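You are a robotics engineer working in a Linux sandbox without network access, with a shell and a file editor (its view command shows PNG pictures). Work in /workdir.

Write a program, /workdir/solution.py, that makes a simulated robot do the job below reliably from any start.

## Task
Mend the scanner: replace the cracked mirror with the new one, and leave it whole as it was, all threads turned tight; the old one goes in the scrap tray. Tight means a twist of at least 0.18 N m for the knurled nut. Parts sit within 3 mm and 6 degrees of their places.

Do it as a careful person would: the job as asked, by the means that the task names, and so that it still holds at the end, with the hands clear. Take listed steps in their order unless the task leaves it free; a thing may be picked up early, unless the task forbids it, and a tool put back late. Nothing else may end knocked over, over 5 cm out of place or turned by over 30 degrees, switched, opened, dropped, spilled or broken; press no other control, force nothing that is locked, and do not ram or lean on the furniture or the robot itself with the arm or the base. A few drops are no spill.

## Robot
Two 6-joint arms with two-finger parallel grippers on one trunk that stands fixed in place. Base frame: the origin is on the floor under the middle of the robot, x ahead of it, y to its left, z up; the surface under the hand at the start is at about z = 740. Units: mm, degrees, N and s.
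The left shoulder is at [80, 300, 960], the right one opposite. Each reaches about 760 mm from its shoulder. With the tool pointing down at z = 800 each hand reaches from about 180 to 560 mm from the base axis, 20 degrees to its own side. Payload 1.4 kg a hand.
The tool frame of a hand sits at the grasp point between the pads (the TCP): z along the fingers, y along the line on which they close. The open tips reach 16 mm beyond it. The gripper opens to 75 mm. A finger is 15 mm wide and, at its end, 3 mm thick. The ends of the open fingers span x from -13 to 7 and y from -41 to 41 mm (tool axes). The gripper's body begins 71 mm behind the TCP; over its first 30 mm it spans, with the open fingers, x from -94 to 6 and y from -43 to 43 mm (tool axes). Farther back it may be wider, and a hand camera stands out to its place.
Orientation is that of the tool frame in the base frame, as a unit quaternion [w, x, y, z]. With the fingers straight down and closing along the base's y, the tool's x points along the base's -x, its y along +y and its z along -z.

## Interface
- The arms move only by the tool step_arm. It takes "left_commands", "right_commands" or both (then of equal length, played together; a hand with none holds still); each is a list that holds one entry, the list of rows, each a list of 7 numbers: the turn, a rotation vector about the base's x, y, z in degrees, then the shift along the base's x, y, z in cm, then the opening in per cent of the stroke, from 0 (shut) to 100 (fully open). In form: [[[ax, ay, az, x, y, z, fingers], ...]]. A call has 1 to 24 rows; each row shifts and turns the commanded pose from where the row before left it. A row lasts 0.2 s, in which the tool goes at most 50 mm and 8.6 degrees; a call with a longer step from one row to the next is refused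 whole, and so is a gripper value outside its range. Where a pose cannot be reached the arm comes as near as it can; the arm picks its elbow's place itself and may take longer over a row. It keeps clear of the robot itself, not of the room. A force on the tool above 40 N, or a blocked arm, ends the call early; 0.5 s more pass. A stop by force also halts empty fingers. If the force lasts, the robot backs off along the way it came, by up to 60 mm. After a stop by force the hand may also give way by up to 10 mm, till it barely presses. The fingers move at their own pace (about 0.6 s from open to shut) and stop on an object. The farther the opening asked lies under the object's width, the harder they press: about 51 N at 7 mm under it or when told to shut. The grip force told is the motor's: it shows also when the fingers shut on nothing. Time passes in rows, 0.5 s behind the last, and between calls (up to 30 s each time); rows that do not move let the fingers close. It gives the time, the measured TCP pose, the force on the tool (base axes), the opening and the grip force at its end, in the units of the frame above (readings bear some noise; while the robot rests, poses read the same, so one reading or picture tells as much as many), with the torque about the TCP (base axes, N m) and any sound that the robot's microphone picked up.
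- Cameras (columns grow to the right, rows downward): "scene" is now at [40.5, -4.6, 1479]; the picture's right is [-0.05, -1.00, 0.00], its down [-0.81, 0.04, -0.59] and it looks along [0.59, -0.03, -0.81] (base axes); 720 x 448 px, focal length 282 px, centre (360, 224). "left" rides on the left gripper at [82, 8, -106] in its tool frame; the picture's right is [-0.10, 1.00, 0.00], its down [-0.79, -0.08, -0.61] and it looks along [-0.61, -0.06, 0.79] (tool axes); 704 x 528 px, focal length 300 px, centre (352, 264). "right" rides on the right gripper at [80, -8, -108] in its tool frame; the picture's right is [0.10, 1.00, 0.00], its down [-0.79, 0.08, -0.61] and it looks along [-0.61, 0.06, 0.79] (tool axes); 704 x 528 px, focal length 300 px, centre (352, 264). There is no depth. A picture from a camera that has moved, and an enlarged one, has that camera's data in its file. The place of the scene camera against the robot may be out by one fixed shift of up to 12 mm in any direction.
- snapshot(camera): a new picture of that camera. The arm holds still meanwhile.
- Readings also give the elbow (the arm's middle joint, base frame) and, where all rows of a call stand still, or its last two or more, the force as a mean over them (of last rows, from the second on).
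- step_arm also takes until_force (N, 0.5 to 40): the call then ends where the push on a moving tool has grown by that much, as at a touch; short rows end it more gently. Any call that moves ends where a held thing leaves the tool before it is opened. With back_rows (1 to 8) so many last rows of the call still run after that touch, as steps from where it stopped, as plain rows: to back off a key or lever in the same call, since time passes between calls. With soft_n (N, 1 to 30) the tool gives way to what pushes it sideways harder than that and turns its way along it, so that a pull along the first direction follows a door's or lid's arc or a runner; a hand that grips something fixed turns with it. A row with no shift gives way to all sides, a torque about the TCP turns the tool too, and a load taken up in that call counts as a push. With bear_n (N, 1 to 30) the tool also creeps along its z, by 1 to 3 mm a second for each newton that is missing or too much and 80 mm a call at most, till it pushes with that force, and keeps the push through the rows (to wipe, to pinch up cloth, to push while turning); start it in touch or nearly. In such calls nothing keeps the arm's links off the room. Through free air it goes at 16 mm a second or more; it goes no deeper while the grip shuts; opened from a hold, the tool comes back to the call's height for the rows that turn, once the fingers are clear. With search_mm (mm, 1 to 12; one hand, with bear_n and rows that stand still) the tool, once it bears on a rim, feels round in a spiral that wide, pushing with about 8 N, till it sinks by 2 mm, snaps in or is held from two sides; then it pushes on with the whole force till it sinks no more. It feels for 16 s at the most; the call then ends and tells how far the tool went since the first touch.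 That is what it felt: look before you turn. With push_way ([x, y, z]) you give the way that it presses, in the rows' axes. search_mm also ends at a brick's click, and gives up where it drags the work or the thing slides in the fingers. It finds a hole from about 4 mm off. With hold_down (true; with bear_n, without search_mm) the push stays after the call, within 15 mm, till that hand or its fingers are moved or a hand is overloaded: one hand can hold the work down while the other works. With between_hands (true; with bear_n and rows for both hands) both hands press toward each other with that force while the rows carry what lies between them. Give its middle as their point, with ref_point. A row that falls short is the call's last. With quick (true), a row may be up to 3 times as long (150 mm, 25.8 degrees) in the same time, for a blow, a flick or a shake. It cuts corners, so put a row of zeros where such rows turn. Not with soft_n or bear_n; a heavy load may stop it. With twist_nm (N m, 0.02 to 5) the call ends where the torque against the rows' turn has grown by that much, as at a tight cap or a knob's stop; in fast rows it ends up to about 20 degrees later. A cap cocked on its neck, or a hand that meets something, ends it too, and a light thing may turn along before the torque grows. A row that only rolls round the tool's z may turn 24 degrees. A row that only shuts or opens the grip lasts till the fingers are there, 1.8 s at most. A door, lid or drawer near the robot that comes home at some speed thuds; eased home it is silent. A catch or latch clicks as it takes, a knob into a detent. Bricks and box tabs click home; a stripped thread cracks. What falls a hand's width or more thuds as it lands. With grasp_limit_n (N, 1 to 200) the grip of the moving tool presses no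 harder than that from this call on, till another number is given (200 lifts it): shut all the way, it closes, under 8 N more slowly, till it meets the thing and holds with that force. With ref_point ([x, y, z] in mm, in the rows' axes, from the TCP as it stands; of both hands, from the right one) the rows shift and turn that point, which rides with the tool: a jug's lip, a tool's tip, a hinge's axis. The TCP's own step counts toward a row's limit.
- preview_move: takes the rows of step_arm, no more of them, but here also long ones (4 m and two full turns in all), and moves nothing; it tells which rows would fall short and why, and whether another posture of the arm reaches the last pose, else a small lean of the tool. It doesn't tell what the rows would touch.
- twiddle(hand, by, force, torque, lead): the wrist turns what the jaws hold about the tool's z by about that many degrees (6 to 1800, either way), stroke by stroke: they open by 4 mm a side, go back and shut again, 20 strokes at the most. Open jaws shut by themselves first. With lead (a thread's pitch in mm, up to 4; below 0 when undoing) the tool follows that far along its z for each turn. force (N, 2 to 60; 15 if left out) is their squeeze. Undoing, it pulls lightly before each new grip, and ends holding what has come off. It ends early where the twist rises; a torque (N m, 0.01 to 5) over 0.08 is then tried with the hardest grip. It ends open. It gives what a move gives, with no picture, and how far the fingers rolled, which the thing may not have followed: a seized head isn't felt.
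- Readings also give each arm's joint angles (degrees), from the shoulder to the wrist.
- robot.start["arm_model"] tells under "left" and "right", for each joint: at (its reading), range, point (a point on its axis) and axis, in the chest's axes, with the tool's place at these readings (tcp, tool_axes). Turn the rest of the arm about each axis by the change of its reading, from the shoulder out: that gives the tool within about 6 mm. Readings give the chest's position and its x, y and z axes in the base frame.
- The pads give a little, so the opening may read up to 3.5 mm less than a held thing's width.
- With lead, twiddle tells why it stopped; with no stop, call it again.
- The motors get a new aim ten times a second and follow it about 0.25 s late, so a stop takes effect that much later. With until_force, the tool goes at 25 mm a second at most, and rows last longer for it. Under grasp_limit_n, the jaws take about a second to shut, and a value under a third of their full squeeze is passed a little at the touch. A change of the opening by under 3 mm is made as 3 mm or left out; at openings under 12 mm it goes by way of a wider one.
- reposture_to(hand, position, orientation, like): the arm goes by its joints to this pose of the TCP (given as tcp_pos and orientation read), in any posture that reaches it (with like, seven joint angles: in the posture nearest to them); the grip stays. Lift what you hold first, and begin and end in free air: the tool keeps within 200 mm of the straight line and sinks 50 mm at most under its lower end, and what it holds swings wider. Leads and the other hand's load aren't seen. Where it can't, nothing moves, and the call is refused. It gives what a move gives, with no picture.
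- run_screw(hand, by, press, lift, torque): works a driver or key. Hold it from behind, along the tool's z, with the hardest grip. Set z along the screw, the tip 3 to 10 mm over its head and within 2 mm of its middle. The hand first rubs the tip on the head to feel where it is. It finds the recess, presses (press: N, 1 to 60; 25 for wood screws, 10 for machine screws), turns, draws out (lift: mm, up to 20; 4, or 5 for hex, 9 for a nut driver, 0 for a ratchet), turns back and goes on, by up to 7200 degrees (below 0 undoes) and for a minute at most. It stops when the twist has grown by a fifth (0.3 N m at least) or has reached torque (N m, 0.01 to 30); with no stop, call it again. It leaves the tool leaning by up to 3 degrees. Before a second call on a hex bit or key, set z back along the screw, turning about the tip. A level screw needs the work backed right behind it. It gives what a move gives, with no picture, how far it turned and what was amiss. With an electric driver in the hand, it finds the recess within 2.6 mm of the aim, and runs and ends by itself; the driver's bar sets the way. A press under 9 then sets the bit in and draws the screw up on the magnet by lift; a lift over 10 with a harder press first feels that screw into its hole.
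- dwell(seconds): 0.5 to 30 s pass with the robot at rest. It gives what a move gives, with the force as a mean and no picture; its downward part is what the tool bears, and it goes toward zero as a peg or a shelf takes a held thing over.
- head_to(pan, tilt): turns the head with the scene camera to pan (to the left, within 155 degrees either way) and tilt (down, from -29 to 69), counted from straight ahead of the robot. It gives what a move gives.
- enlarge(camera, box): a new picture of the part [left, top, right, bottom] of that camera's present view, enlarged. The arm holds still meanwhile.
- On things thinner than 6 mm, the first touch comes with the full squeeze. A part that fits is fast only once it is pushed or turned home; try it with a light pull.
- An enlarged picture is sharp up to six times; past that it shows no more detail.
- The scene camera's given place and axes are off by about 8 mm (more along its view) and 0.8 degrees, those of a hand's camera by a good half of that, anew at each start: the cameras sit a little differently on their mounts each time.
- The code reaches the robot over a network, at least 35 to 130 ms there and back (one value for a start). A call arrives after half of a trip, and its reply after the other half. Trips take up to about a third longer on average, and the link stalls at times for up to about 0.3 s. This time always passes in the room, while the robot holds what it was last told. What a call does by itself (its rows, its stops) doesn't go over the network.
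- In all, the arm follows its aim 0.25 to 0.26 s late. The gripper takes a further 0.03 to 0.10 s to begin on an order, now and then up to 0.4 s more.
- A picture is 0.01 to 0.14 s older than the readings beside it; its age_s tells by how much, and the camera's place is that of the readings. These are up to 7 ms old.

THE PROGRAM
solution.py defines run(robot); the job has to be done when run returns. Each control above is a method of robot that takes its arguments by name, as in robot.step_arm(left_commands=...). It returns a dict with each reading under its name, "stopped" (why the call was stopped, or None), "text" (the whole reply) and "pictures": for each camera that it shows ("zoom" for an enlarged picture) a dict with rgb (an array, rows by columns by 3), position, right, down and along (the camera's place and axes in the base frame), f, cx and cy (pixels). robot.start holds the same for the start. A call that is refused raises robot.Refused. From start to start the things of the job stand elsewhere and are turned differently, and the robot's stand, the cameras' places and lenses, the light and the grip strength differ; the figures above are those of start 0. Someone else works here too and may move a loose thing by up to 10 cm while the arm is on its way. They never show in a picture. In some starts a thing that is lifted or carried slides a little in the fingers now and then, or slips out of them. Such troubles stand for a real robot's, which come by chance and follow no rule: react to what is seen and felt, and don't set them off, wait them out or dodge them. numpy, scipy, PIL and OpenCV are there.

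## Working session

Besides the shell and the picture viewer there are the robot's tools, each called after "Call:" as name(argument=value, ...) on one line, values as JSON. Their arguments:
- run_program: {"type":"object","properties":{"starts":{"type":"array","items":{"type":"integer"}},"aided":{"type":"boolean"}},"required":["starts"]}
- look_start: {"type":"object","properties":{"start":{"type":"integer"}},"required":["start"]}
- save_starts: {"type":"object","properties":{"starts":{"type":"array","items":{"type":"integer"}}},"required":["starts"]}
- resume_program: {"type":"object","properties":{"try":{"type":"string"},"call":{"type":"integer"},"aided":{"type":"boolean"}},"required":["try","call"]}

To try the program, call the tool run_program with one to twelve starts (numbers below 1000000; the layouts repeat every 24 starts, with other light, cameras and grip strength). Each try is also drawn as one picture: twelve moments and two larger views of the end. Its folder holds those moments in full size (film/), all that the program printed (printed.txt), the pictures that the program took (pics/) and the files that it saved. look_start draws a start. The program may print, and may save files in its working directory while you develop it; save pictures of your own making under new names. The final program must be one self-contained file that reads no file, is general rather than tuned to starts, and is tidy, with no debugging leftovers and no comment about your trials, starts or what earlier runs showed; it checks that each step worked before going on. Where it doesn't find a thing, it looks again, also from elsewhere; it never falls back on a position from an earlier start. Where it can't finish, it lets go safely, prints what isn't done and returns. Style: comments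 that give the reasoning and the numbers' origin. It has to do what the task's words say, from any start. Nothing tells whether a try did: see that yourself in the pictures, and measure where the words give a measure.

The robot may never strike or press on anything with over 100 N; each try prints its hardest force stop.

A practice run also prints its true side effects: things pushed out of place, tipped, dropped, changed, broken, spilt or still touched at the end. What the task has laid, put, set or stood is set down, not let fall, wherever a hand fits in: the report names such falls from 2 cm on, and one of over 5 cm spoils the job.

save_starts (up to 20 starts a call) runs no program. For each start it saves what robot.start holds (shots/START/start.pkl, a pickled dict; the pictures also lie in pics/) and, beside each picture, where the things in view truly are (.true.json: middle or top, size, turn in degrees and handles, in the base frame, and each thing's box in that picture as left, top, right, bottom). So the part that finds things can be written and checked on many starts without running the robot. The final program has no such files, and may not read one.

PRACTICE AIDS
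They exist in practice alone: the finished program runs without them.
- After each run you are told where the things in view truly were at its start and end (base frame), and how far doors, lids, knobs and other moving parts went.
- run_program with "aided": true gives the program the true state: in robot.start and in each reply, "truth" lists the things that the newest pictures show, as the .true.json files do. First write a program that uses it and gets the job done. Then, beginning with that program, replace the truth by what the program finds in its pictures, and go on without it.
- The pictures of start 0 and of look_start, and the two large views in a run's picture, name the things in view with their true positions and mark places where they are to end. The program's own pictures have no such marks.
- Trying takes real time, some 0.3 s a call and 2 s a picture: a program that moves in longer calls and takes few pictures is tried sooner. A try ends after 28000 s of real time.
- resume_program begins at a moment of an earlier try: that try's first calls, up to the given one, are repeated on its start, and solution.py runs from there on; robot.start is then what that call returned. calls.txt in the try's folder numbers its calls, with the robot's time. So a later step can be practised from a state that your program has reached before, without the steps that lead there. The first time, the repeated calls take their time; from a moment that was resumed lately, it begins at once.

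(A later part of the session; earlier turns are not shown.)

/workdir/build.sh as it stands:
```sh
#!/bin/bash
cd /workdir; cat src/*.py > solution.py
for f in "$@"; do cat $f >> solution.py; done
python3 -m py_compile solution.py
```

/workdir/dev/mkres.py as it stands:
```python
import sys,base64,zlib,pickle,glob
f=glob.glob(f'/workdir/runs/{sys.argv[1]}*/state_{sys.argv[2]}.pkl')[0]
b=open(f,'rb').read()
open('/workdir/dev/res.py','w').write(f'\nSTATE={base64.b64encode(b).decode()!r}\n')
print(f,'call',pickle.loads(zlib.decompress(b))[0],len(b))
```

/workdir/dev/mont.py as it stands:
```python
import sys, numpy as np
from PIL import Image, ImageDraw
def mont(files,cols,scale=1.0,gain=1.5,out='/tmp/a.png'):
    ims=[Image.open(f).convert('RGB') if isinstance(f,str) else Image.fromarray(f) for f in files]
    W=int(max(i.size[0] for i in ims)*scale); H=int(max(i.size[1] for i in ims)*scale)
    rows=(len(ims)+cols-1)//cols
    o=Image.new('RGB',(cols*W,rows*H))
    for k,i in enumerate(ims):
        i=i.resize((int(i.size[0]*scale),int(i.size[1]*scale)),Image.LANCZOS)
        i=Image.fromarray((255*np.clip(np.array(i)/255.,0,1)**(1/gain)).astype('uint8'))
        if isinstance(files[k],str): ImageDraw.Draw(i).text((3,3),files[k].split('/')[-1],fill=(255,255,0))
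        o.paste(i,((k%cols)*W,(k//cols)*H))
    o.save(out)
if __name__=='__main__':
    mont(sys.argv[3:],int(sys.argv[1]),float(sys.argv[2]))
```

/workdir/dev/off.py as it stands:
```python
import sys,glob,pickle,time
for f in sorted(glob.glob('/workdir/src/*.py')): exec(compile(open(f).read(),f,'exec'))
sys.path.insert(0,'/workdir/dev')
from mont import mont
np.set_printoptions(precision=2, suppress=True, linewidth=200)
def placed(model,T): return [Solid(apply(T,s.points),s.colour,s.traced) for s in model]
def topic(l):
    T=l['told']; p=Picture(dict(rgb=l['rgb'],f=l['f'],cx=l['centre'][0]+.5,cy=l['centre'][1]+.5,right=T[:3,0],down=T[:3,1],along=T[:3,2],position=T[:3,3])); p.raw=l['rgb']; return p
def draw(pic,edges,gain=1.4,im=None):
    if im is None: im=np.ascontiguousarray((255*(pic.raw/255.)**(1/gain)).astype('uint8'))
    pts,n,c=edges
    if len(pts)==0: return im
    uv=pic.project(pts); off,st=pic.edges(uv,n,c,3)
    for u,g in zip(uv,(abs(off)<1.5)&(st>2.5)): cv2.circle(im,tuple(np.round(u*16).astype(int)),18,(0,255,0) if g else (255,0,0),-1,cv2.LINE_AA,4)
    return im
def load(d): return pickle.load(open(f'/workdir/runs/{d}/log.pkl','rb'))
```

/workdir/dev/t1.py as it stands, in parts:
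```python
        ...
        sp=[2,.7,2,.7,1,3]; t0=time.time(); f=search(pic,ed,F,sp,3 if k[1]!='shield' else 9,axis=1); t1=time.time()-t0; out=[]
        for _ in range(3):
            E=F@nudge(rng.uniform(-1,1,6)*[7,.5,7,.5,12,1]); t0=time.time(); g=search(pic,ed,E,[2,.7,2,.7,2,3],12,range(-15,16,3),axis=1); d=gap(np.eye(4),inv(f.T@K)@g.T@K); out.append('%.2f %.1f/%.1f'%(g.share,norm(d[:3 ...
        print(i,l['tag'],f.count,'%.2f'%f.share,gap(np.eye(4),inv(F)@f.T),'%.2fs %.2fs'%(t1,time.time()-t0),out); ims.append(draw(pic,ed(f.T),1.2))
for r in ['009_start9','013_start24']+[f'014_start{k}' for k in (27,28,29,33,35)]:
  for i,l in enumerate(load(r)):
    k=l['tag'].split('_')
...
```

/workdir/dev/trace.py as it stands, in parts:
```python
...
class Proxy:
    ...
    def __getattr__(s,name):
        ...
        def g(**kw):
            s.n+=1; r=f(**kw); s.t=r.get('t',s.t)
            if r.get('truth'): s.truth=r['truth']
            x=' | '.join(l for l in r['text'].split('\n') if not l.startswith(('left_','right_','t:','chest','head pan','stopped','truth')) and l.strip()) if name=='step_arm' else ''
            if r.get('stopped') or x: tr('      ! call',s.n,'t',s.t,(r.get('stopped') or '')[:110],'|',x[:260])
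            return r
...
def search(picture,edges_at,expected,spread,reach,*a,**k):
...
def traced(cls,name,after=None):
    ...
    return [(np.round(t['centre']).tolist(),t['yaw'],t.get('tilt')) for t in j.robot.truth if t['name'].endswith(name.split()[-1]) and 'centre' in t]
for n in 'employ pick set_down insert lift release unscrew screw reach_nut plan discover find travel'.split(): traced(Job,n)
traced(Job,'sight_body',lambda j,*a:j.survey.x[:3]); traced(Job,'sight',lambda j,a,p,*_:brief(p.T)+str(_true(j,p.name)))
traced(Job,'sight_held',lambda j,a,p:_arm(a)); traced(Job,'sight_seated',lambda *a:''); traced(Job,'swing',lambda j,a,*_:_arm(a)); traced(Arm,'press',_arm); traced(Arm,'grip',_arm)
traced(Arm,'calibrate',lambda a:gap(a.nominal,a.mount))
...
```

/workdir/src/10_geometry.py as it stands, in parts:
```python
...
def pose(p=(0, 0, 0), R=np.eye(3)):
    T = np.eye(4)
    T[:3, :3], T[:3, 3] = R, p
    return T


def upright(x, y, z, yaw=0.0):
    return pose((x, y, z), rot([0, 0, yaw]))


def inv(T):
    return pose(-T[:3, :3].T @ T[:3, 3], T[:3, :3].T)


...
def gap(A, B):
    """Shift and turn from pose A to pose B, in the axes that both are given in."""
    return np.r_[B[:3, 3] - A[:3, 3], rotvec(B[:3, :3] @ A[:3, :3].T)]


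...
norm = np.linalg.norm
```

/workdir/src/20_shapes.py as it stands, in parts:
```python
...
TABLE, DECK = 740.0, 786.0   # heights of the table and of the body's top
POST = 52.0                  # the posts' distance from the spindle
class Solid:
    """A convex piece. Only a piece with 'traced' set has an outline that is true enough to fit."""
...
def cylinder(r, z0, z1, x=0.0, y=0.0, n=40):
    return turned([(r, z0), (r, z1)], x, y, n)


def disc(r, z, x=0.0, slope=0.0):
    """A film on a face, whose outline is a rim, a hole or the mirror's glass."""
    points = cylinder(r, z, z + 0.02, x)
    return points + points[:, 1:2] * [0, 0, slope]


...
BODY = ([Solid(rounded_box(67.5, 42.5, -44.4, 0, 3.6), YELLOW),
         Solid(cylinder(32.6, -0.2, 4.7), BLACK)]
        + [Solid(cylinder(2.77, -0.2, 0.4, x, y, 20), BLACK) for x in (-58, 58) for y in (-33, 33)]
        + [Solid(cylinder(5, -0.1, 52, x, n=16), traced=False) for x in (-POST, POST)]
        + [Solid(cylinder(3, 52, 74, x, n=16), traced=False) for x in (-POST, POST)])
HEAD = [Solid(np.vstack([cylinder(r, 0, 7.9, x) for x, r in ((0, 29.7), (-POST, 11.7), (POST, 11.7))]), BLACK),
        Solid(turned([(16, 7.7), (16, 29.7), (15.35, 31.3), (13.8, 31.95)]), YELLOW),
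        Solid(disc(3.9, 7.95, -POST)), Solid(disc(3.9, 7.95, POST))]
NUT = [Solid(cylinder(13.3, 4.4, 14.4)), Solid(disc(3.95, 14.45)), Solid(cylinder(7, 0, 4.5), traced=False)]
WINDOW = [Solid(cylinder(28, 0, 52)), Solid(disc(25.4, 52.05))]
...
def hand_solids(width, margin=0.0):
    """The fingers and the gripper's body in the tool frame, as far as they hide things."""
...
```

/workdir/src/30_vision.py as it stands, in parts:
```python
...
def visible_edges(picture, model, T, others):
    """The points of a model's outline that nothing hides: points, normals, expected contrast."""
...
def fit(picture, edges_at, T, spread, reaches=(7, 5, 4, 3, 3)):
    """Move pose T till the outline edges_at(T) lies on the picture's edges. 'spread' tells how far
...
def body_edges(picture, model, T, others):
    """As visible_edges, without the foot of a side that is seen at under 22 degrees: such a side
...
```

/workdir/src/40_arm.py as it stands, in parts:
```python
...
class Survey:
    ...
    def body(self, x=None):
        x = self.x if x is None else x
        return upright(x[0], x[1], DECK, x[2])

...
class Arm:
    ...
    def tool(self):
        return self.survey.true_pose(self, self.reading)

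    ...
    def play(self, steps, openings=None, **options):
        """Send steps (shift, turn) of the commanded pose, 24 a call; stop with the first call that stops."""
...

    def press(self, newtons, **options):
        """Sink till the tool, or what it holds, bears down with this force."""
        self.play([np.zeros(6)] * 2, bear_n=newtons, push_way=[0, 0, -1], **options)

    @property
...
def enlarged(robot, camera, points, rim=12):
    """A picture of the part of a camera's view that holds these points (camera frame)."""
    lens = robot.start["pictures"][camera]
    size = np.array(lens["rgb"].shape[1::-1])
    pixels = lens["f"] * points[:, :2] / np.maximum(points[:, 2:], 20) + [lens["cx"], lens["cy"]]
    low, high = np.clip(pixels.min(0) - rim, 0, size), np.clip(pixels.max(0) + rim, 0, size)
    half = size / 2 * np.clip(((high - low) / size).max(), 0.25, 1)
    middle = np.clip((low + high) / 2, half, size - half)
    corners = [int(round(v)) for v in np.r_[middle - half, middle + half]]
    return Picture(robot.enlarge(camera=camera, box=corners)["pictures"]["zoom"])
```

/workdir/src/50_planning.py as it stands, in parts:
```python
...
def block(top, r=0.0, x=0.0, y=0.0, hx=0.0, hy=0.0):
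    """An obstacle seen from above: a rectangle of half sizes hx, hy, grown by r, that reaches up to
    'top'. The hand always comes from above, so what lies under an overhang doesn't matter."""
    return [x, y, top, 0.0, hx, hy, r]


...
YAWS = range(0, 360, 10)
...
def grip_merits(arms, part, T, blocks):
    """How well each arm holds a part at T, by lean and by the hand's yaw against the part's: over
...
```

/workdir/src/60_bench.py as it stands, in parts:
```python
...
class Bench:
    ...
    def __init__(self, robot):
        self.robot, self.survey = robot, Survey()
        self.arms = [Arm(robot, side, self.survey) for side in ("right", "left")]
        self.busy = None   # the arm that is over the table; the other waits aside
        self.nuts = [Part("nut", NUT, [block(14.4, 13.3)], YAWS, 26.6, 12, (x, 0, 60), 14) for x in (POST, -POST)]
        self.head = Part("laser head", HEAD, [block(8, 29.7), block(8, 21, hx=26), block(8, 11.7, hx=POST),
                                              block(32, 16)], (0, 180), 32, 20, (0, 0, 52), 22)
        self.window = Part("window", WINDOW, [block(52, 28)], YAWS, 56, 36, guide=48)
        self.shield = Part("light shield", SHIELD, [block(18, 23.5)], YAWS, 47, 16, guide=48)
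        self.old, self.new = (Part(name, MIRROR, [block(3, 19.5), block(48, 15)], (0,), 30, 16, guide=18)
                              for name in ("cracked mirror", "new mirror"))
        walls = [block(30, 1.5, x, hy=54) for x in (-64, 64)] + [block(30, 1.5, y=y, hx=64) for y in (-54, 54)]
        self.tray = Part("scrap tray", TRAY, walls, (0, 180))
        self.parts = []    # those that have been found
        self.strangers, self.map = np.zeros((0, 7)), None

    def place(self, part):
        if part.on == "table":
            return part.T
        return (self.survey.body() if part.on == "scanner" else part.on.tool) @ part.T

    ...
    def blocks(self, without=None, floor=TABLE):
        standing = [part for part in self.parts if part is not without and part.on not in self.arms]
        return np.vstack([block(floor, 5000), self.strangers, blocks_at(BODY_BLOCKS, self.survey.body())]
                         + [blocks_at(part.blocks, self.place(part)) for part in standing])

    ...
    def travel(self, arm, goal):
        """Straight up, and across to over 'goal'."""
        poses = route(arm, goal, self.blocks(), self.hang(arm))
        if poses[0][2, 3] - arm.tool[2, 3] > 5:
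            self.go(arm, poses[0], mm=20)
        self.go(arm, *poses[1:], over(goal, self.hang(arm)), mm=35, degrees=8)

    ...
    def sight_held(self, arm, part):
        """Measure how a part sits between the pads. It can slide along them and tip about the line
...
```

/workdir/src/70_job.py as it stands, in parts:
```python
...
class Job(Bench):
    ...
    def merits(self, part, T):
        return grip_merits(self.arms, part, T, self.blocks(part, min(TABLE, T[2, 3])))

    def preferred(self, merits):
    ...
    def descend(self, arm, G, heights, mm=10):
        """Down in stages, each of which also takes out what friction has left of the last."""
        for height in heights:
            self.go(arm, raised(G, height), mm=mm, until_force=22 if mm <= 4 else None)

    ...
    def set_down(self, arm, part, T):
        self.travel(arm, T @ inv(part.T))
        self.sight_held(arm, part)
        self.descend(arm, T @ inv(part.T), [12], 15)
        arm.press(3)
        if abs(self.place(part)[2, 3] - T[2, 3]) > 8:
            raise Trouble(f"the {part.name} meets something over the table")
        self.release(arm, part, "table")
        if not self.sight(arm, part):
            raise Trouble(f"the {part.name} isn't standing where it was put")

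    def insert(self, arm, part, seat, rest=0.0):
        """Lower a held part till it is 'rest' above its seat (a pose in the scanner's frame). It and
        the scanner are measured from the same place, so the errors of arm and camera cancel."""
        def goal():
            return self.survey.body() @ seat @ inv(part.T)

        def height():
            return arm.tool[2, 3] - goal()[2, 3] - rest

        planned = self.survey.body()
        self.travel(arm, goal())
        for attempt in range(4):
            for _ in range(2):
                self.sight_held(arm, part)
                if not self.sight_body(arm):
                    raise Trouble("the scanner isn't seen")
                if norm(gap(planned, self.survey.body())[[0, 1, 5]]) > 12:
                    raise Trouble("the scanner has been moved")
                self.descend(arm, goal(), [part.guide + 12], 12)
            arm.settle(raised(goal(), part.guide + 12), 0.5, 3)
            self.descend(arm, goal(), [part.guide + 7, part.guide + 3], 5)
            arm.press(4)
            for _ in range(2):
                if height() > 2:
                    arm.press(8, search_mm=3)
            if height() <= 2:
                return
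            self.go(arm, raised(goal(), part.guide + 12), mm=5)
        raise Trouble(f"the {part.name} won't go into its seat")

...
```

```bash
cd /workdir; cut -c1-230 runs/015_start33/trace.txt
```

```text
=== step 0 find the things call 0 t 0
> travel right [169.9 -535.6 990.0 y-65] call 0 t 0
      ! call 1 t 4.1  | right joints allow a turn about the tool's z of: [120.0, -120.0]
> travel left [169.9 535.6 990.0 y65] call 1 t 4.1
      ! call 2 t 9.6  | left joints allow a turn about the tool's z of: [140.0, -100.0]
      ! call 3 t 11.7  | left joints allow a turn about the tool's z of: [120.0, -120.0]
      fit#1 reach 49 n 87 share 1.00 [ 25.1 -14.    1.4  -0.3  -0.  121.9] 2.6s
> employ right call 7 t 12.9
 > travel right [354.9 -207.7 925.6 y17] call 7 t 12.9
      ! call 8 t 20.4  | right joints allow a turn about the tool's z of: [120.0, -120.0]
      fit#2 reach 12 n 103 share 0.94 [ 5.7  2.6 -6.4  0.1  0.   0.2] 0.1s
 < calibrate  = True [-5.6 -3.1  6.5 -0.1 -0.  -0.2]
      fit#3 reach 110 n 87 share 1.00 [-9.3 14.  -2.2  2.4  1.3  0.8] 3.9s
      fit#4 reach 8 n 160 share 0.99 [ 0.1  0.1 -0.3  1.   0.1 -0. ] 0.1s
 < sight_body right True  = True [ 389.8 -199.3  123. ]
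 > travel right [371.4 -227.5 925.6 y62] call 11 t 20.4
      ! call 12 t 27.5  | right joints allow a turn about the tool's z of: [180.0, -70.0]
      fit#5 reach 8 n 105 share 1.00 [-0.4  0.5  0.3  0.2  0.1 -0.1] 0.1s
 < sight_body right False  = True [ 389.6 -199.3  123.4]
 > travel right [357.2 -182.0 925.6 y-28] call 13 t 27.5
      ! call 14 t 31.4  | right joints allow a turn about the tool's z of: [70.0, -180.0]
      fit#6 reach 8 n 113 share 1.00 [ 1.9  0.1  0.2  0.3 -0.3  0.3] 0.1s
 < sight_body right False  = True [ 388.2 -199.5  123.1]
> discover scrap tray red 10 call 15 t 31.4
 > find right scrap tray True call 15 t 31.4
  > travel right [453.5 -30.9 909.5 y34] call 15 t 31.4
      ! call 16 t 35.5  | right joints allow a turn about the tool's z of: [120.0, -120.0]
      fit#7 reach 120 n 101 share 1.00 [-3.3  2.4 -0.5 -0.1  0.1 69.9] 2.1s
      fit#8 reach 10 n 192 share 0.97 [-0.5  0.1  0.5 -0.  -0.  -0.1] 0.2s
  < sight right scrap tray True  = True [484.1 -5.6 740.1 y70][([478.0, -15.0, 755.0], -112.0, 0)]
 < find right scrap tray True  = True 
> discover new mirror blue 15 call 18 t 35.5
 > find right new mirror True call 18 t 35.5
  > travel right [533.1 -212.1 918.5 y11] call 18 t 35.5
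      ! call 19 t 40.5  | right joints allow a turn about the tool's z of: [120.0, -120.0]
      fit#9 reach 120 n 45 share 0.92 [ 9.8 -2.7  0.2 -0.  -0.1 93.1] 1.8s
      fit#10 reach 10 n 165 share 0.89 [-0.2  1.4  2.1 -0.  -0.  -6.1] 0.3s
  < sight right new mirror True  = True [582.2 -207.4 742.3 y87][([575.0, -216.0, 764.0], 86.0, 0), ([382.0, -205.0, 810.0], -58.0, 0)]
 < find right new mirror True  = True 
=== step 1 undo a nut call 21 t 40.5
> unscrew nut call 21 t 40.5
 > reach_nut nut True call 21 t 40.5
  > employ right call 21 t 40.5
  > find right nut call 21 t 40.5
   > travel right [329.5 -170.5 978.8 y26] call 21 t 40.5
      ! call 22 t 45.8  | right joints allow a turn about the tool's z of: [120.0, -120.0]
      fit#11 reach 8 n 167 share 0.98 [ 0.1 -0.6 -0.1  0.3 -0.   0. ] 0.1s
   < sight_body right  = True [ 387.9 -199.7  123. ]
  < find right nut  = True 
  > travel right [358.7 -152.7 865.3 y-74] call 23 t 45.8
      ! call 24 t 50.1  | right joints allow a turn about the tool's z of: [10.0, -230.0]
      fit#12 reach 8 n 170 share 0.98 [ 0.2  0.4  0.7  0.3 -0.2  0.1] 0.1s
  < sight_body right  = True [ 389.1 -199.5  122.8]
      ! call 26 t 51.7  | right joints allow a turn about the tool's z of: [10.0, -230.0]
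      ! call 27 t 53.0  | right joints allow a turn about the tool's z of: [10.0, -230.0]
      ! call 28 t 54.4  | right joints allow a turn about the tool's z of: [10.0, -230.0]
 < reach_nut nut True  = (right 15 -74.3 125.7) 
      ! call 29 t 58.3  | right joints allow a turn about the tool's z of: [230.0, -10.0]
 < swing right nut 15 125.7 19.1 16  = (True 199.5) F[0.1 0.2 1.9] Tz -0.05 w 25.2
      ! call 30 t 61.3  | right joints allow a turn about the tool's z of: [10.0, -230.0]
 < swing right nut 15 -74.3 38.6 23  = (True 199.0) F[-2.9 -2.6 -0.3] Tz 0.05 w 38.1
      fit#13 reach 8 n 215 share 0.99 [ 1.1 -1.   0.2 -0.   0.1  0.1] 0.1s
 < sight_body right  = True [ 389.2 -199.1  122.6]
      fit#14 reach 3 n 82 share 0.52 [-0.9  0.2 -0.3  0.  -0.4 -0. ] 0.2s
 < sight_seated right nut (0.3 0.3 3 0.3 0.3 0.1) {'lifts': (-3, 0, 3)} = None 
      ! call 33 t 63.2  | right joints allow a turn about the tool's z of: [10.0, -230.0]
      ! call 34 t 67.1  | right joints allow a turn about the tool's z of: [230.0, -10.0]
 < swing right nut 15 125.7 22.1 16  = (True 200.1) F[-4.3 -0.9  2.3] Tz -0.09 w 25.9
      ! call 35 t 69.9  | right joints allow a turn about the tool's z of: [10.0, -230.0]
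 < swing right nut 15 -74.3 38.6 23  = (True 199.3) F[-4.7 -2.7 -0.4] Tz 0.08 w 38.8
      ! call 36 t 71.2  | right joints allow a turn about the tool's z of: [10.0, -230.0]
      ! call 37 t 75.0  | right joints allow a turn about the tool's z of: [230.0, -10.0]
 < swing right nut 15 125.7 22.1 16  = (True 199.2) F[-1.5 -0.9  1.2] Tz -0.05 w 25.9
      ! call 38 t 78.1  | right joints allow a turn about the tool's z of: [10.0, -230.0]
 < swing right nut 15 -74.3 38.6 23  = (True 198.9) F[-4.5 -3.4 -0.1] Tz 0.09 w 38.8
      ! call 39 t 81.9  | right joints allow a turn about the tool's z of: [230.0, -10.0]
 < swing right nut 15 125.7 22.1 16  = (True 199.4) F[1.  1.1 0.1] Tz -0.09 w 25.5
      ! call 40 t 85.0  | right joints allow a turn about the tool's z of: [10.0, -230.0]
 < swing right nut 15 -74.3 38.6 23  = (True 199.6) F[-3.9 -2.5 -0.3] Tz 0.04 w 38.5
      fit#15 reach 8 n 202 share 0.99 [-0.1 -0.   0.5 -0.1  0.1  0.1] 0.1s
 < sight_body right  = True [ 389.3 -199.   122.7]
      fit#16 reach 3 n 87 share 0.56 [-1.4  0.5 -0.7  0.1 -0.1 -0. ] 0.2s
 < sight_seated right nut (0.3 0.3 3 0.3 0.3 0.1) {'lifts': (-3, 0, 3)} = None 
      ! call 43 t 86.9  | right joints allow a turn about the tool's z of: [10.0, -230.0]
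      ! call 44 t 91.0  | right joints allow a turn about the tool's z of: [230.0, -10.0]
 < swing right nut 15 125.7 22.1 16  = (True 199.4) F[6.9 2.4 1.2] Tz -0.09 w 25.9
      ! call 45 t 94.0  | right joints allow a turn about the tool's z of: [10.0, -230.0]
 < swing right nut 15 -74.3 38.6 23  = (True 198.9) F[-4.9 -3.2  0. ] Tz 0.03 w 38.8
      ! call 46 t 95.2  | right joints allow a turn about the tool's z of: [10.0, -230.0]
      ! call 47 t 96.5  | right joints allow a turn about the tool's z of: [10.0, -230.0]
      ! call 48 t 100.5  | right joints allow a turn about the tool's z of: [230.0, -10.0]
 < swing right nut 15 125.7 22.1 16  = (True 199.8) F[-0.8  0.1  1.1] Tz -0.10 w 25.9
      ! call 49 t 103.5  | right joints allow a turn about the tool's z of: [10.0, -230.0]
 < swing right nut 15 -74.3 38.6 23  = (True 199.2) F[-0.6 -0.1  0.4] Tz 0.03 w 38.8
      ! call 50 t 104.8  | right joints allow a turn about the tool's z of: [10.0, -230.0]
      ! call 51 t 108.6  | right joints allow a turn about the tool's z of: [230.0, -10.0]
 < swing right nut 15 125.7 22.1 16  = (True 199.2) F[-5.2 -1.8  0.4] Tz -0.06 w 25.5
      ! call 52 t 111.6  | right joints allow a turn about the tool's z of: [10.0, -230.0]
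 < swing right nut 15 -74.3 38.6 23  = (True 198.8) F[0.4 1.1 0.3] Tz 0.04 w 38.5
      fit#17 reach 8 n 216 share 0.99 [ 0.  -0.1  0.2 -0.1  0.1  0.1] 0.1s
 < sight_body right  = True [ 389.3 -199.   122.7]
      fit#18 reach 3 n 91 share 0.59 [-1.3  0.4 -0.6  0.1 -0.1 -0. ] 0.2s
 < sight_seated right nut (0.3 0.3 3 0.3 0.3 0.1) {'lifts': (-3, 0, 3)} = None 
      ! call 55 t 116.2  | right joints allow a turn about the tool's z of: [230.0, -10.0]
 < swing right nut 15 125.7 22.1 16  = (True 199.0) F[-4.7 -1.8  0. ] Tz -0.07 w 25.9
      ! call 56 t 119.2  | right joints allow a turn about the tool's z of: [10.0, -230.0]
 < swing right nut 15 -74.3 38.6 23  = (True 199.1) F[-4.5 -2.6 -0.1] Tz 0.04 w 38.8
      ! call 57 t 123.1  | right joints allow a turn about the tool's z of: [230.0, -10.0]
 < swing right nut 15 125.7 22.1 16  = (True 198.8) F[-1.5 -0.4  0.1] Tz -0.12 w 25.5
      ! call 58 t 126.1  | right joints allow a turn about the tool's z of: [10.0, -230.0]
 < swing right nut 15 -74.3 38.6 23  = (True 198.6) F[-4.5 -2.8 -1.3] Tz 0.09 w 38.8
      ! call 59 t 130.0  | right joints allow a turn about the tool's z of: [230.0, -10.0]
 < swing right nut 15 125.7 22.1 16  = (True 198.7) F[-4.5 -2.1 -0.1] Tz -0.10 w 25.9
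      ! call 60 t 133.0  | right joints allow a turn about the tool's z of: [10.0, -230.0]
 < swing right nut 15 -74.3 38.6 23  = (True 198.9) F[-3.5 -3.3 -0.4] Tz 0.03 w 38.8
      fit#19 reach 8 n 211 share 0.99 [ 0.1  0.1 -0.   0.1 -0.   0. ] 0.1s
 < sight_body right  = True [ 389.3 -199.   122.7]
      fit#20 reach 3 n 93 share 0.60 [-0.9  0.2 -0.2  0.2 -0.3 -0. ] 0.2s
 < sight_seated right nut (0.3 0.3 3 0.3 0.3 0.1) {'lifts': (-3, 0, 3)} = None 
      ! call 63 t 137.8  | right joints allow a turn about the tool's z of: [230.0, -10.0]
 < swing right nut 15 125.7 22.1 16  = (True 199.0) F[-4.9 -1.4  2.5] Tz -0.03 w 25.9
      ! call 64 t 141.0  | right joints allow a turn about the tool's z of: [10.0, -230.0]
 < swing right nut 15 -74.3 38.6 23  = (True 199.2) F[-4.8 -2.4 -0.1] Tz 0.02 w 38.8
      ! call 65 t 144.8  | right joints allow a turn about the tool's z of: [230.0, -10.0]
 < swing right nut 15 125.7 22.1 16  = (True 199.3) F[-5.7 -2.8  2.2] Tz -0.09 w 25.5
      ! call 66 t 147.9  | right joints allow a turn about the tool's z of: [10.0, -230.0]
 < swing right nut 15 -74.3 38.6 23  = (True 199.3) F[-3.7 -2.9 -2.2] Tz 0.02 w 38.5
      ! call 67 t 149.1  | right joints allow a turn about the tool's z of: [10.0, -230.0]
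      ! call 68 t 153.0  | right joints allow a turn about the tool's z of: [230.0, -10.0]
 < swing right nut 15 125.7 22.1 16  = (True 199.9) F[-0.5 -0.1  1.1] Tz -0.06 w 25.9
      ! call 69 t 156.1  | right joints allow a turn about the tool's z of: [10.0, -230.0]
 < swing right nut 15 -74.3 38.6 23  = (True 199.7) F[ 5.3  1.9 -1. ] Tz 0.06 w 38.8
      fit#21 reach 8 n 216 share 0.99 [ 0.2 -0.2  0.1 -0.1  0.  -0. ] 0.1s
 < sight_body right  = True [ 389.3 -199.   122.7]
      fit#22 reach 3 n 81 share 0.53 [-1.3  0.5 -0.5  0.1 -0.4  0. ] 0.2s
 < sight_seated right nut (0.3 0.3 3 0.3 0.3 0.1) {'lifts': (-3, 0, 3)} = None 
      ! call 72 t 158.1  | right joints allow a turn about the tool's z of: [10.0, -230.0]
=== step 2 take the nut off call 72 t 158.1
> find right nut call 72 t 158.1
 > travel right [330.9 -169.8 984.8 y26] call 72 t 158.1
      ! call 73 t 159.1  | right joints allow a turn about the tool's z of: [10.0, -230.0]
      ! call 74 t 162.7  | right joints allow a turn about the tool's z of: [120.0, -120.0]
      fit#23 reach 8 n 169 share 0.98 [-0.2 -0.4 -0.2  0.1 -0.2 -0.1] 0.1s
 < sight_body right  = True [ 389.5 -198.9  122.7]
< find right nut  = True 
> plan nut None range(0, 360, 10) call 75 t 162.7
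< plan nut None range(0, 360, 10)  = (right 15 330 [300.0 -105.0 740.0 y130] True) 
> pick right nut 15 330 call 75 t 162.7
 > travel right [361.7 -158.7 871.3 y93] call 75 t 162.7
      ! call 76 t 167.4  | right joints allow a turn about the tool's z of: [200.0, -50.0]
      fit#24 reach 8 n 99 share 1.00 [ 1.4 -0.6 -2.9 -0.8 -0.9 -0.2] 0.1s
 < sight_body right  = True [ 389.  -199.   122.4]
      ! call 78 t 168.5  | right joints allow a turn about the tool's z of: [200.0, -50.0]
      fit#25 reach 8 n 99 share 1.00 [ 0.9  0.2 -2.5 -0.8 -1.1 -0.1] 0.1s
 < sight_body right  = True [ 388.7 -199.1  122.4]
      ! call 80 t 170.1  | right joints allow a turn about the tool's z of: [200.0, -50.0]
      ! call 81 t 170.9  | right joints allow a turn about the tool's z of: [200.0, -50.0]
      ! call 82 t 172.2  | right joints allow a turn about the tool's z of: [200.0, -50.0]
      ! call 83 t 173.4  | right joints allow a turn about the tool's z of: [200.0, -50.0]
      ! call 84 t 174.8  | right joints allow a turn about the tool's z of: [200.0, -50.0]
 < grip 21.1  = None F[-1.2 -0.2 -0.1] Tz -0.01 w 25.5
 > lift right nut [361.0 -158.7 871.3 y92] call 84 t 174.8
      ! call 85 t 175.9  | right joints allow a turn about the tool's z of: [200.0, -50.0]
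      ! call 86 t 177.3  | right joints allow a turn about the tool's z of: [200.0, -50.0]
      fit#26 reach 2 n 62 share 0.70 [ 1.4  0.2  1.   0.   0.6 -0.4] 0.0s
      fit#27 reach 12 n 63 share 0.72 [ 1.4  0.2  1.  -0.   0.5 -0.4] 0.3s
  < sight_held right nut  = None F[ 2.4  0.8 -0.1] Tz -0.06 w 25.5 part-in-body [ 2.   1.1 30.3  0.7  0.4 -0.4]
> set_down right nut [300.0 -105.0 740.0 y130] call 87 t 177.3
 > travel right [301.1 -109.9 758.3 y100] call 87 t 177.3
      ! call 88 t 178.7  | right joints allow a turn about the tool's z of: [190.0, -50.0]
      ! call 89 t 180.2  | right joints allow a turn about the tool's z of: [190.0, -50.0]
      fit#28 reach 2 n 68 share 0.77 [-0.1  0.   0.  -0.  -0.3 -0.3] 0.0s
      fit#29 reach 12 n 68 share 0.77 [-0.1  0.   0.  -0.  -0.3 -0.3] 0.3s
 < sight_held right nut  = None F[2.6 1.2 0.4] Tz 0.01 w 25.5 part-in-body [75.1 26.3 40.6  0.2 -0.3  7.5]
      ! call 91 t 183.2  | right joints allow a turn about the tool's z of: [190.0, -50.0]
      ! call 92 t 184.2  | right joints allow a turn about the tool's z of: [190.0, -50.0]
 < press 3  = None F[-0.9 -0.3  1.6] Tz -0.04 w 25.5 part-in-body [ 75.3  23.1 -94.7  -0.1  -0.1   7.2]
> travel right [169.9 -535.6 990.0 y-65] call 92 t 184.2
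      ! call 93 t 186.3  | right joints allow a turn about the tool's z of: [190.0, -50.0]
      ! call 94 t 191.8  | right joints allow a turn about the tool's z of: [140.0, -110.0]
      ! call 95 t 193.8  | right joints allow a turn about the tool's z of: [120.0, -120.0]
```

```bash
cd /workdir && sed -i "s/if not l.startswith(('left_','right_','t:','chest','head pan','stopped','truth')) and l.strip())/if not l.startswith(('left_','right_','t:','chest','head pan','stopped','truth')) and l.strip() and 'joints allow' not in l)/" dev/trace.py && cd runs/015_start33 && python3 ../../dev/mont.py 3 0.9 fit_0016.jpg fit_0015.jpg fit_0024.jpg fit_0023.jpg fit_0027.jpg fit_0010.jpg
```

```text
(no output)
```

View /tmp/a.png

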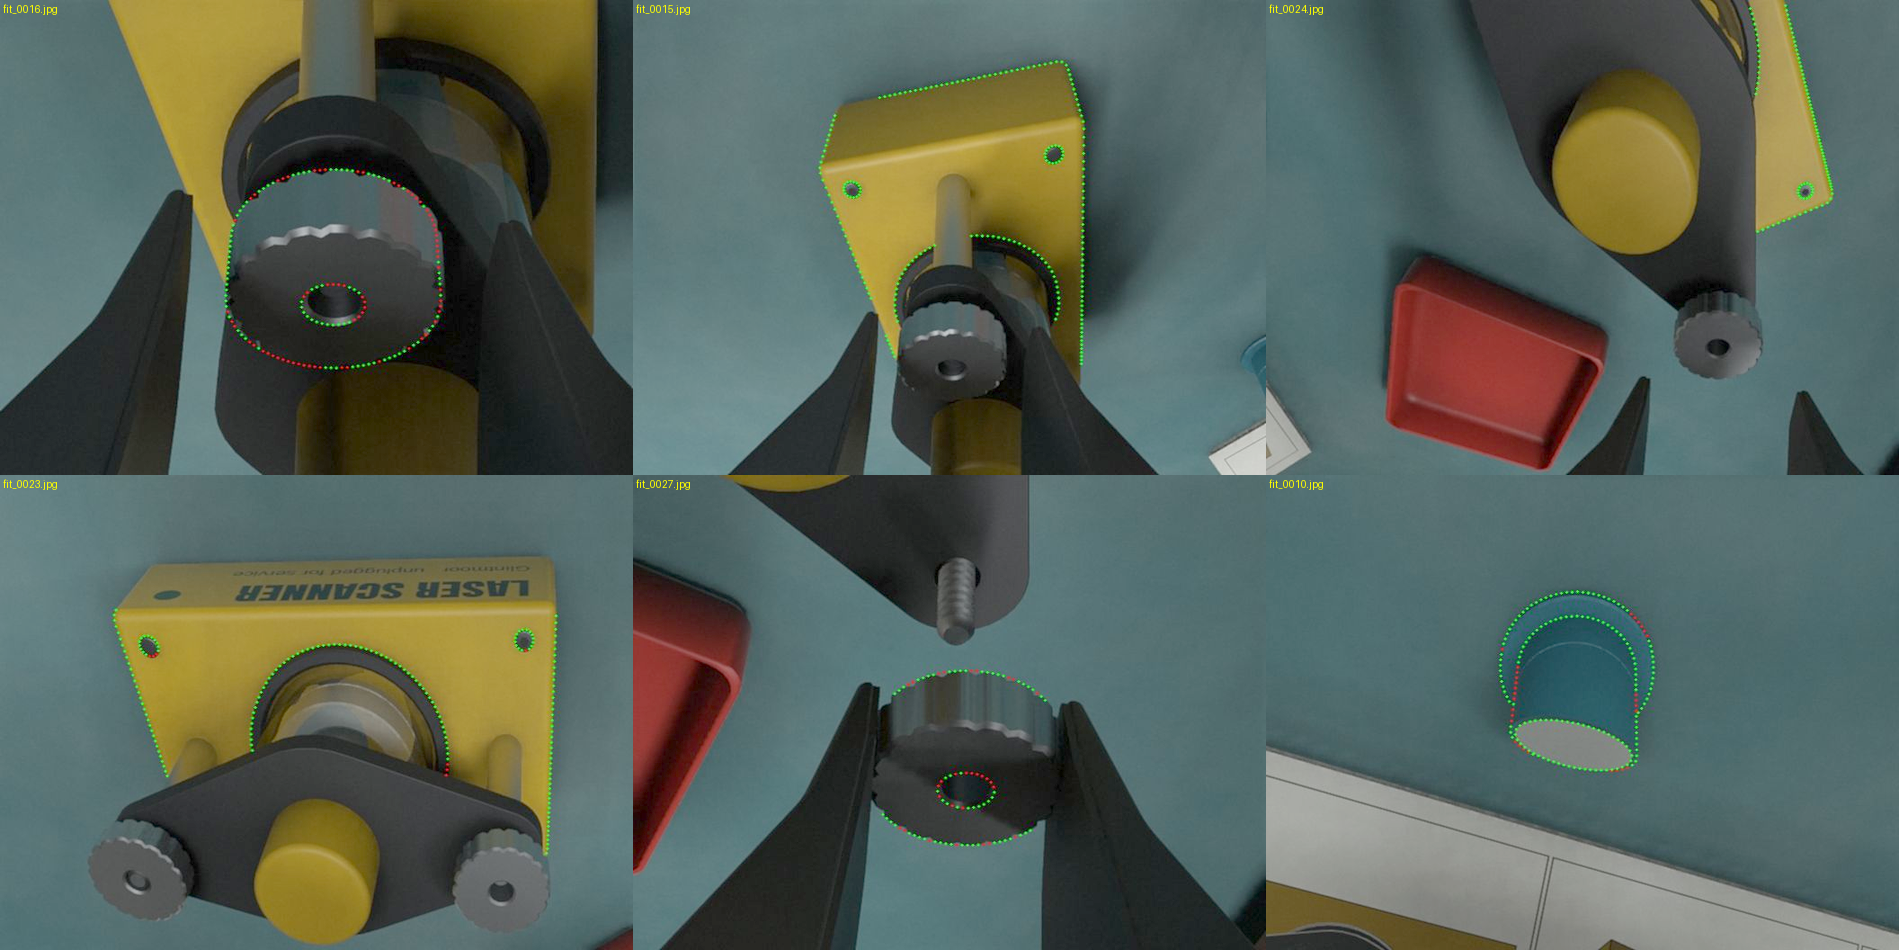

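```bash
cd /workdir && cat > dev/v5.py <<'EOF'
exec(open('/workdir/dev/off.py').read())
def camT(l,key='P'): return inv(l['tool']@l['mount'])@l[key]
def fingers(l,m=1.5): return [(s,inv(l['mount'])) for s in hand_solids(l['width'],m)]
V=[]
for r in ['013_start24']+[f'014_start{k}' for k in (27,28,29,33,35)]:
  for l in load(r):
    if l['tag']=='body':
        pic=topic(l); B=camT(l,'body'); seat=[(s,pose((0,0,52))) for s in HEAD]+[(s,pose((x,0,60))) for s in NUT for x in(-52,52)]+[(s,np.eye(4)) for s in WINDOW]
        f=fit(pic,lambda T:body_edges(pic,BODY,T,fingers(l)+[(s,T@K) for s,K in seat]),B,[1,1,1,.3,.3,.3]); V.append((l,pic,f.T))
for r,z0,z1 in((13.3,4.4,14.4),(13.1,4.4,14.4),(13.1,4.8,14.8),(13.2,5,15)):
    N=[Solid(cylinder(r,z0,z1)),Solid(disc(3.95,z1+.05)),Solid(cylinder(7,0,z0+.1),traced=False)]; R=[]
    for l,pic,B in V:
        for x in(-52,52):
            T=B@pose((x,0,60)); c=inv(T)[:3,3]; T=T@upright(0,0,0,np.degrees(np.arctan2(-c[1],-c[0])))
            oth=fingers(l)+[(s,B) for s in BODY]+[(s,B@pose((0,0,52))) for s in HEAD]
            f=search(pic,lambda T:visible_edges(pic,N,T,oth),T,[3,3,3,.1,.1,.1],2); R.append([*gap(np.eye(4),inv(T)@f.T)[:3],f.share,gap(np.eye(4),inv(B@pose((x,0,60)))@f.T)[0]*np.sign(x)])
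    print(r,z0,z1,np.median(R,0),np.std(R,0))
R=[]
for l,pic,B in V:
    T=B@pose((0,0,52)); oth=fingers(l)+[(s,B) for s in BODY]+[(s,B@pose((x,0,60))) for s in NUT for x in(-52,52)]
    f=search(pic,lambda T:visible_edges(pic,HEAD,T,oth),T,[3,3,3,.1,.1,2],2); d=gap(T,f.T); R.append([*gap(np.eye(4),inv(T)@f.T),f.share])
print(np.median(R,0),np.std(R,0))
EOF
python3 dev/v5.py
python3 dev/mkres.py 015 2
cat > /tmp/x.py <<'EOF'
def set_down(self,arm,part,T):
    self.travel(arm,T@inv(part.T)); self.sight_held(arm,part)
    for n,rows,kw in ((5,2,{}),(8,2,{}),(5,10,{}),(3,10,{}),(5,2,dict(search_mm=1)),(5,2,dict(hold_down=True))):
        self.descend(arm,T@inv(part.T),[14,9],15); z0=self.place(part)[:3,3]-T[:3,3]; t0=self.robot.t
        arm.play([np.zeros(6)]*rows,bear_n=n,push_way=[0,0,-1],**kw); print(n,rows,kw,z0,self.place(part)[:3,3]-T[:3,3],arm.force,'%.1f'%(self.robot.t-t0),end=' ')
        arm.play([np.zeros(6)]*3); print('after',self.place(part)[:3,3]-T[:3,3],arm.force)
    raise SystemExit
_Job.set_down=set_down
EOF
./build.sh dev/trace.py dev/res.py /tmp/x.py
```

```text
13.3 4.4 14.4 [ 1.24 -0.03 -0.89  0.81  0.48] [0.61 0.17 0.62 0.07 0.83]
13.1 4.4 14.4 [ 0.18 -0.04  0.21  0.8   0.25] [0.68 0.18 0.71 0.06 0.49]
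13.1 4.8 14.8 [ 0.08 -0.04 -0.07  0.8   0.19] [0.58 0.18 0.63 0.06 0.42]
13.2 5 15 [ 0.55 -0.04 -0.75  0.8   0.24] [0.49 0.18 0.51 0.07 0.47]
[ 0.04 -0.05  0.09 -0.01  0.   -0.01  0.96] [0.1  0.13 0.23 0.01 0.01 0.07 0.04]
/workdir/runs/015_start33/state_2.pkl call 72 40461
```

Call:
resume_program(try="015_start33", call=72, aided=true)

```text
start 33: the program ran to its end; ended at 224 s after 40 calls; force stops 0; side effects: scan nut is still touched; picture: runs/016_start33/film.png
truly, at the start (base frame, mm): scanner body middle [382.0, -205.0, 800.0], turned -58.0 degrees; mirror middle [575.0, -216.0, 764.0], turned 86.0 degrees; light shield middle [382.0, -205.0, 795.0], turned -58.0 degrees; scanner window middle [382.0, -205.0, 812.0], turned -58.0 degrees; laser head middle [382.0, -205.0, 854.0], turned -58.0 degrees; knurled nut middle [355.0, -160.0, 854.0], turned -58.0 degrees; knurled nut middle [410.0, -249.0, 854.0], turned -58.0 degrees; cracked mirror middle [382.0, -205.0, 810.0], turned -58.0 degrees; scan scrap top [478.0, -15.0, 744.0], turned -112.0 degrees; scrap tray middle [478.0, -15.0, 755.0], turned -112.0 degrees
truly, at the end (base frame, mm): scanner body middle [382.0, -205.0, 800.0], turned -58.0 degrees; mirror middle [575.0, -216.0, 764.0], turned 86.0 degrees; light shield middle [382.0, -205.0, 795.0], turned -58.0 degrees; scanner window middle [382.0, -205.0, 812.0], turned -58.0 degrees; laser head middle [382.0, -205.0, 854.0], turned -58.0 degrees; knurled nut middle [294.0, -113.0, 755.0], turned 28.0 degrees; knurled nut middle [410.0, -249.0, 854.0], turned -58.0 degrees; scan scrap top [478.0, -15.0, 744.0], turned -112.0 degrees; scrap tray middle [478.0, -15.0, 755.0], turned -112.0 degrees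; leaflet middle [727.0, -115.0, 873.0], turned -94.0 degrees
5 2 {} [ 1.1 -0.7  9.6] [ 0.2 -0.2  6.8] [-1.3 -0.7  1.8] 1.0 after [ 0.2 -0.2  6.9] [-0.6 -0.5  0.8]
8 2 {} [ 0.3  0.7 10.6] [-0.   0.6  6.9] [-0.3 -0.4  2.4] 1.1 after [-0.   0.6  6.9] [ 0.4 -0.3  1.1]
5 10 {} [-0.1  0.1 10.2] [ 0.3 -0.5 -0.5] [-1.  -1.   2.2] 2.7 after [ 0.3 -0.4 -0.5] [-1.  -0.3  1.5]
3 10 {} [ 0.9 -0.5 10.5] [ 0.1 -0.3  3.5] [-0.8 -0.2  2.2] 2.6 after [ 0.1 -0.4  3.5] [ 0.2 -0.6  1. ]
5 2 {'search_mm': 1} [ 0.7 -0.1  9.8] [ 0.4 -0.7 -0.9] [-0.1 -0.2  7.3] 19.0 after [ 0.5 -0.7 -0.8] [-1.2 -0.2  6.6]
5 2 {'hold_down': True} [-0.3  0.7 10.2] [-1.   0.5  7.6] [-1.2 -1.3  1.9] 1.1 after [-0.8  0.6  6.8] [-0.3 -0.3  1.4]
stopped at step 99
calls 112 t 223.9
```

```bash
cd /workdir && cat > dev/ed.py <<'EOF'
def sub(f,a,b,n=1):
    import glob
    f=glob.glob(f'/workdir/src/{f}*')[0] if '/' not in f else f
    s=open(f).read(); assert a in s,(f,a); open(f,'w').write(s.replace(a,b,n))
EOF
python3 - <<'EOF'
exec(open('/workdir/dev/ed.py').read())
sub('20','NUT = [Solid(cylinder(13.3, 4.4, 14.4)), Solid(disc(3.95, 14.45)), Solid(cylinder(7, 0, 4.5), traced=False)]','NUT = [Solid(cylinder(13.1, 4.8, 14.8)), Solid(disc(3.95, 14.85)), Solid(cylinder(7, 0, 4.9), traced=False)]')
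sub('60','block(14.4, 13.3)','block(15, 13.4)')
sub('60','YAWS, 56, 36, guide=48)','YAWS, 56, 36, guide=18)')
sub('40','''    def press(self, newtons, **options):
        """Sink till the tool, or what it holds, bears down with this force."""
        self.play([np.zeros(6)] * 2, bear_n=newtons, push_way=[0, 0, -1], **options)
''','''    def sink(self, mm):
        """Go down by about this much, or a few millimetres more, but only till the load bears. The
        tool gives way at over 5 N, so it presses with some 12 N at most. Tells if it got that far."""
        floor = self.tool[2, 3] - mm
        while True:
            z = self.tool[2, 3]
            rows = int(np.clip((z - floor) / 2, 0, 7))
            self.play([np.r_[0, 0, -1.2, 0, 0, 0]] * rows + [np.zeros(6)] * 6, bear_n=5, push_way=[0, 0, -1])
            if z - self.tool[2, 3] < 3 + 1.2 * rows or self.tool[2, 3] < floor - 6:
                return self.tool[2, 3] < floor + 2

    def feel_in(self):
        """Feel round on a rim till the load drops into its hole."""
        self.play([np.zeros(6)] * 2, bear_n=6, push_way=[0, 0, -1], search_mm=3)
''')
sub('40','''    half = size / 2 * np.clip(((high - low) / size).max(), 0.25, 1)
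''','''    least = lens["f"] * 130 / max(points[:, 2].mean(), 20) / size[0]   # finer than that, the knurl would show
    half = size / 2 * np.clip(max(*(high - low) / size, least), 0.25, 1)
''')
sub('70','''        self.descend(arm, T @ inv(part.T), [12], 15)
        arm.press(3)
''','''        self.descend(arm, T @ inv(part.T), [20, 10], 15)
        arm.sink(10)
''')
sub('70','''            arm.press(4)
            for _ in range(2):
                if height() > 2:
                    arm.press(8, search_mm=3)
            if height() <= 2:
                return
''','''            for _ in range(3):
                if arm.sink(height()):
                    return
                arm.feel_in()
''')
sub('70','''        return grip_merits(self.arms, part, T, self.blocks(part, min(TABLE, T[2, 3])))
''','''        merits = grip_merits(self.arms, part, T, self.blocks(part, min(TABLE, T[2, 3])))
        # Over a post, a camera that looks away from the scanner's middle sees little of it.
        out = (inv(T) @ self.survey.body())[:2, 3] / -POST
        away = np.maximum(out @ [np.cos(np.radians(YAWS)), np.sin(np.radians(YAWS))], 0) * (norm(out) < 1.1)
        return merits * np.where(merits > 0, 1 - 0.8 * away, 1)
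''')
sub('/workdir/dev/trace.py',"traced(Arm,'press',_arm)","traced(Arm,'sink',_arm); traced(Arm,'feel_in',_arm)")
sub('/workdir/dev/trace.py'," discover find travel'"," discover'")
EOF
./build.sh dev/trace.py
```

```text
(no output)
```

Call:
run_program(starts=[33], aided=true)

```text
start 33: the program ran to its end; ended at 504 s after 289 calls; force stops 0; side effects: none; picture: runs/017_start33/film.png
truly, at the start (base frame, mm): scanner body middle [382.0, -205.0, 800.0], turned -58.0 degrees; mirror middle [575.0, -216.0, 764.0], turned 86.0 degrees; light shield middle [382.0, -205.0, 795.0], turned -58.0 degrees; scanner window middle [382.0, -205.0, 812.0], turned -58.0 degrees; laser head middle [382.0, -205.0, 854.0], turned -58.0 degrees; knurled nut middle [355.0, -160.0, 854.0], turned -58.0 degrees; knurled nut middle [410.0, -249.0, 854.0], turned -58.0 degrees; cracked mirror middle [382.0, -205.0, 810.0], turned -58.0 degrees; scan scrap top [478.0, -15.0, 744.0], turned -112.0 degrees; scrap tray middle [478.0, -15.0, 755.0], turned -112.0 degrees
truly, at the end (base frame, mm): scanner body middle [382.0, -205.0, 800.0], turned -58.0 degrees; mirror middle [575.0, -216.0, 764.0], turned 86.0 degrees; light shield middle [427.0, -425.0, 749.0], turned 10.0 degrees; scanner window middle [325.0, -21.0, 766.0], turned 41.0 degrees; laser head middle [323.0, -409.0, 756.0], turned -90.0 degrees; knurled nut middle [294.0, -112.0, 747.0], turned 80.0 degrees; knurled nut middle [429.0, -335.0, 747.0], turned -6.0 degrees; cracked mirror middle [478.0, -12.0, 768.0], turned -81.0 degrees; scan scrap top [479.0, -15.0, 744.0], turned -112.0 degrees
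Stopped: the cracked mirror isn't standing where it was put. Not done: put the cracked mirror in the scrap tray; fit the new mirror; fit the light shield; fit the window; fit the laser head; put a nut on; turn the nut tight; put a nut on; turn the nut tight.
calls 289 t 503.8
```

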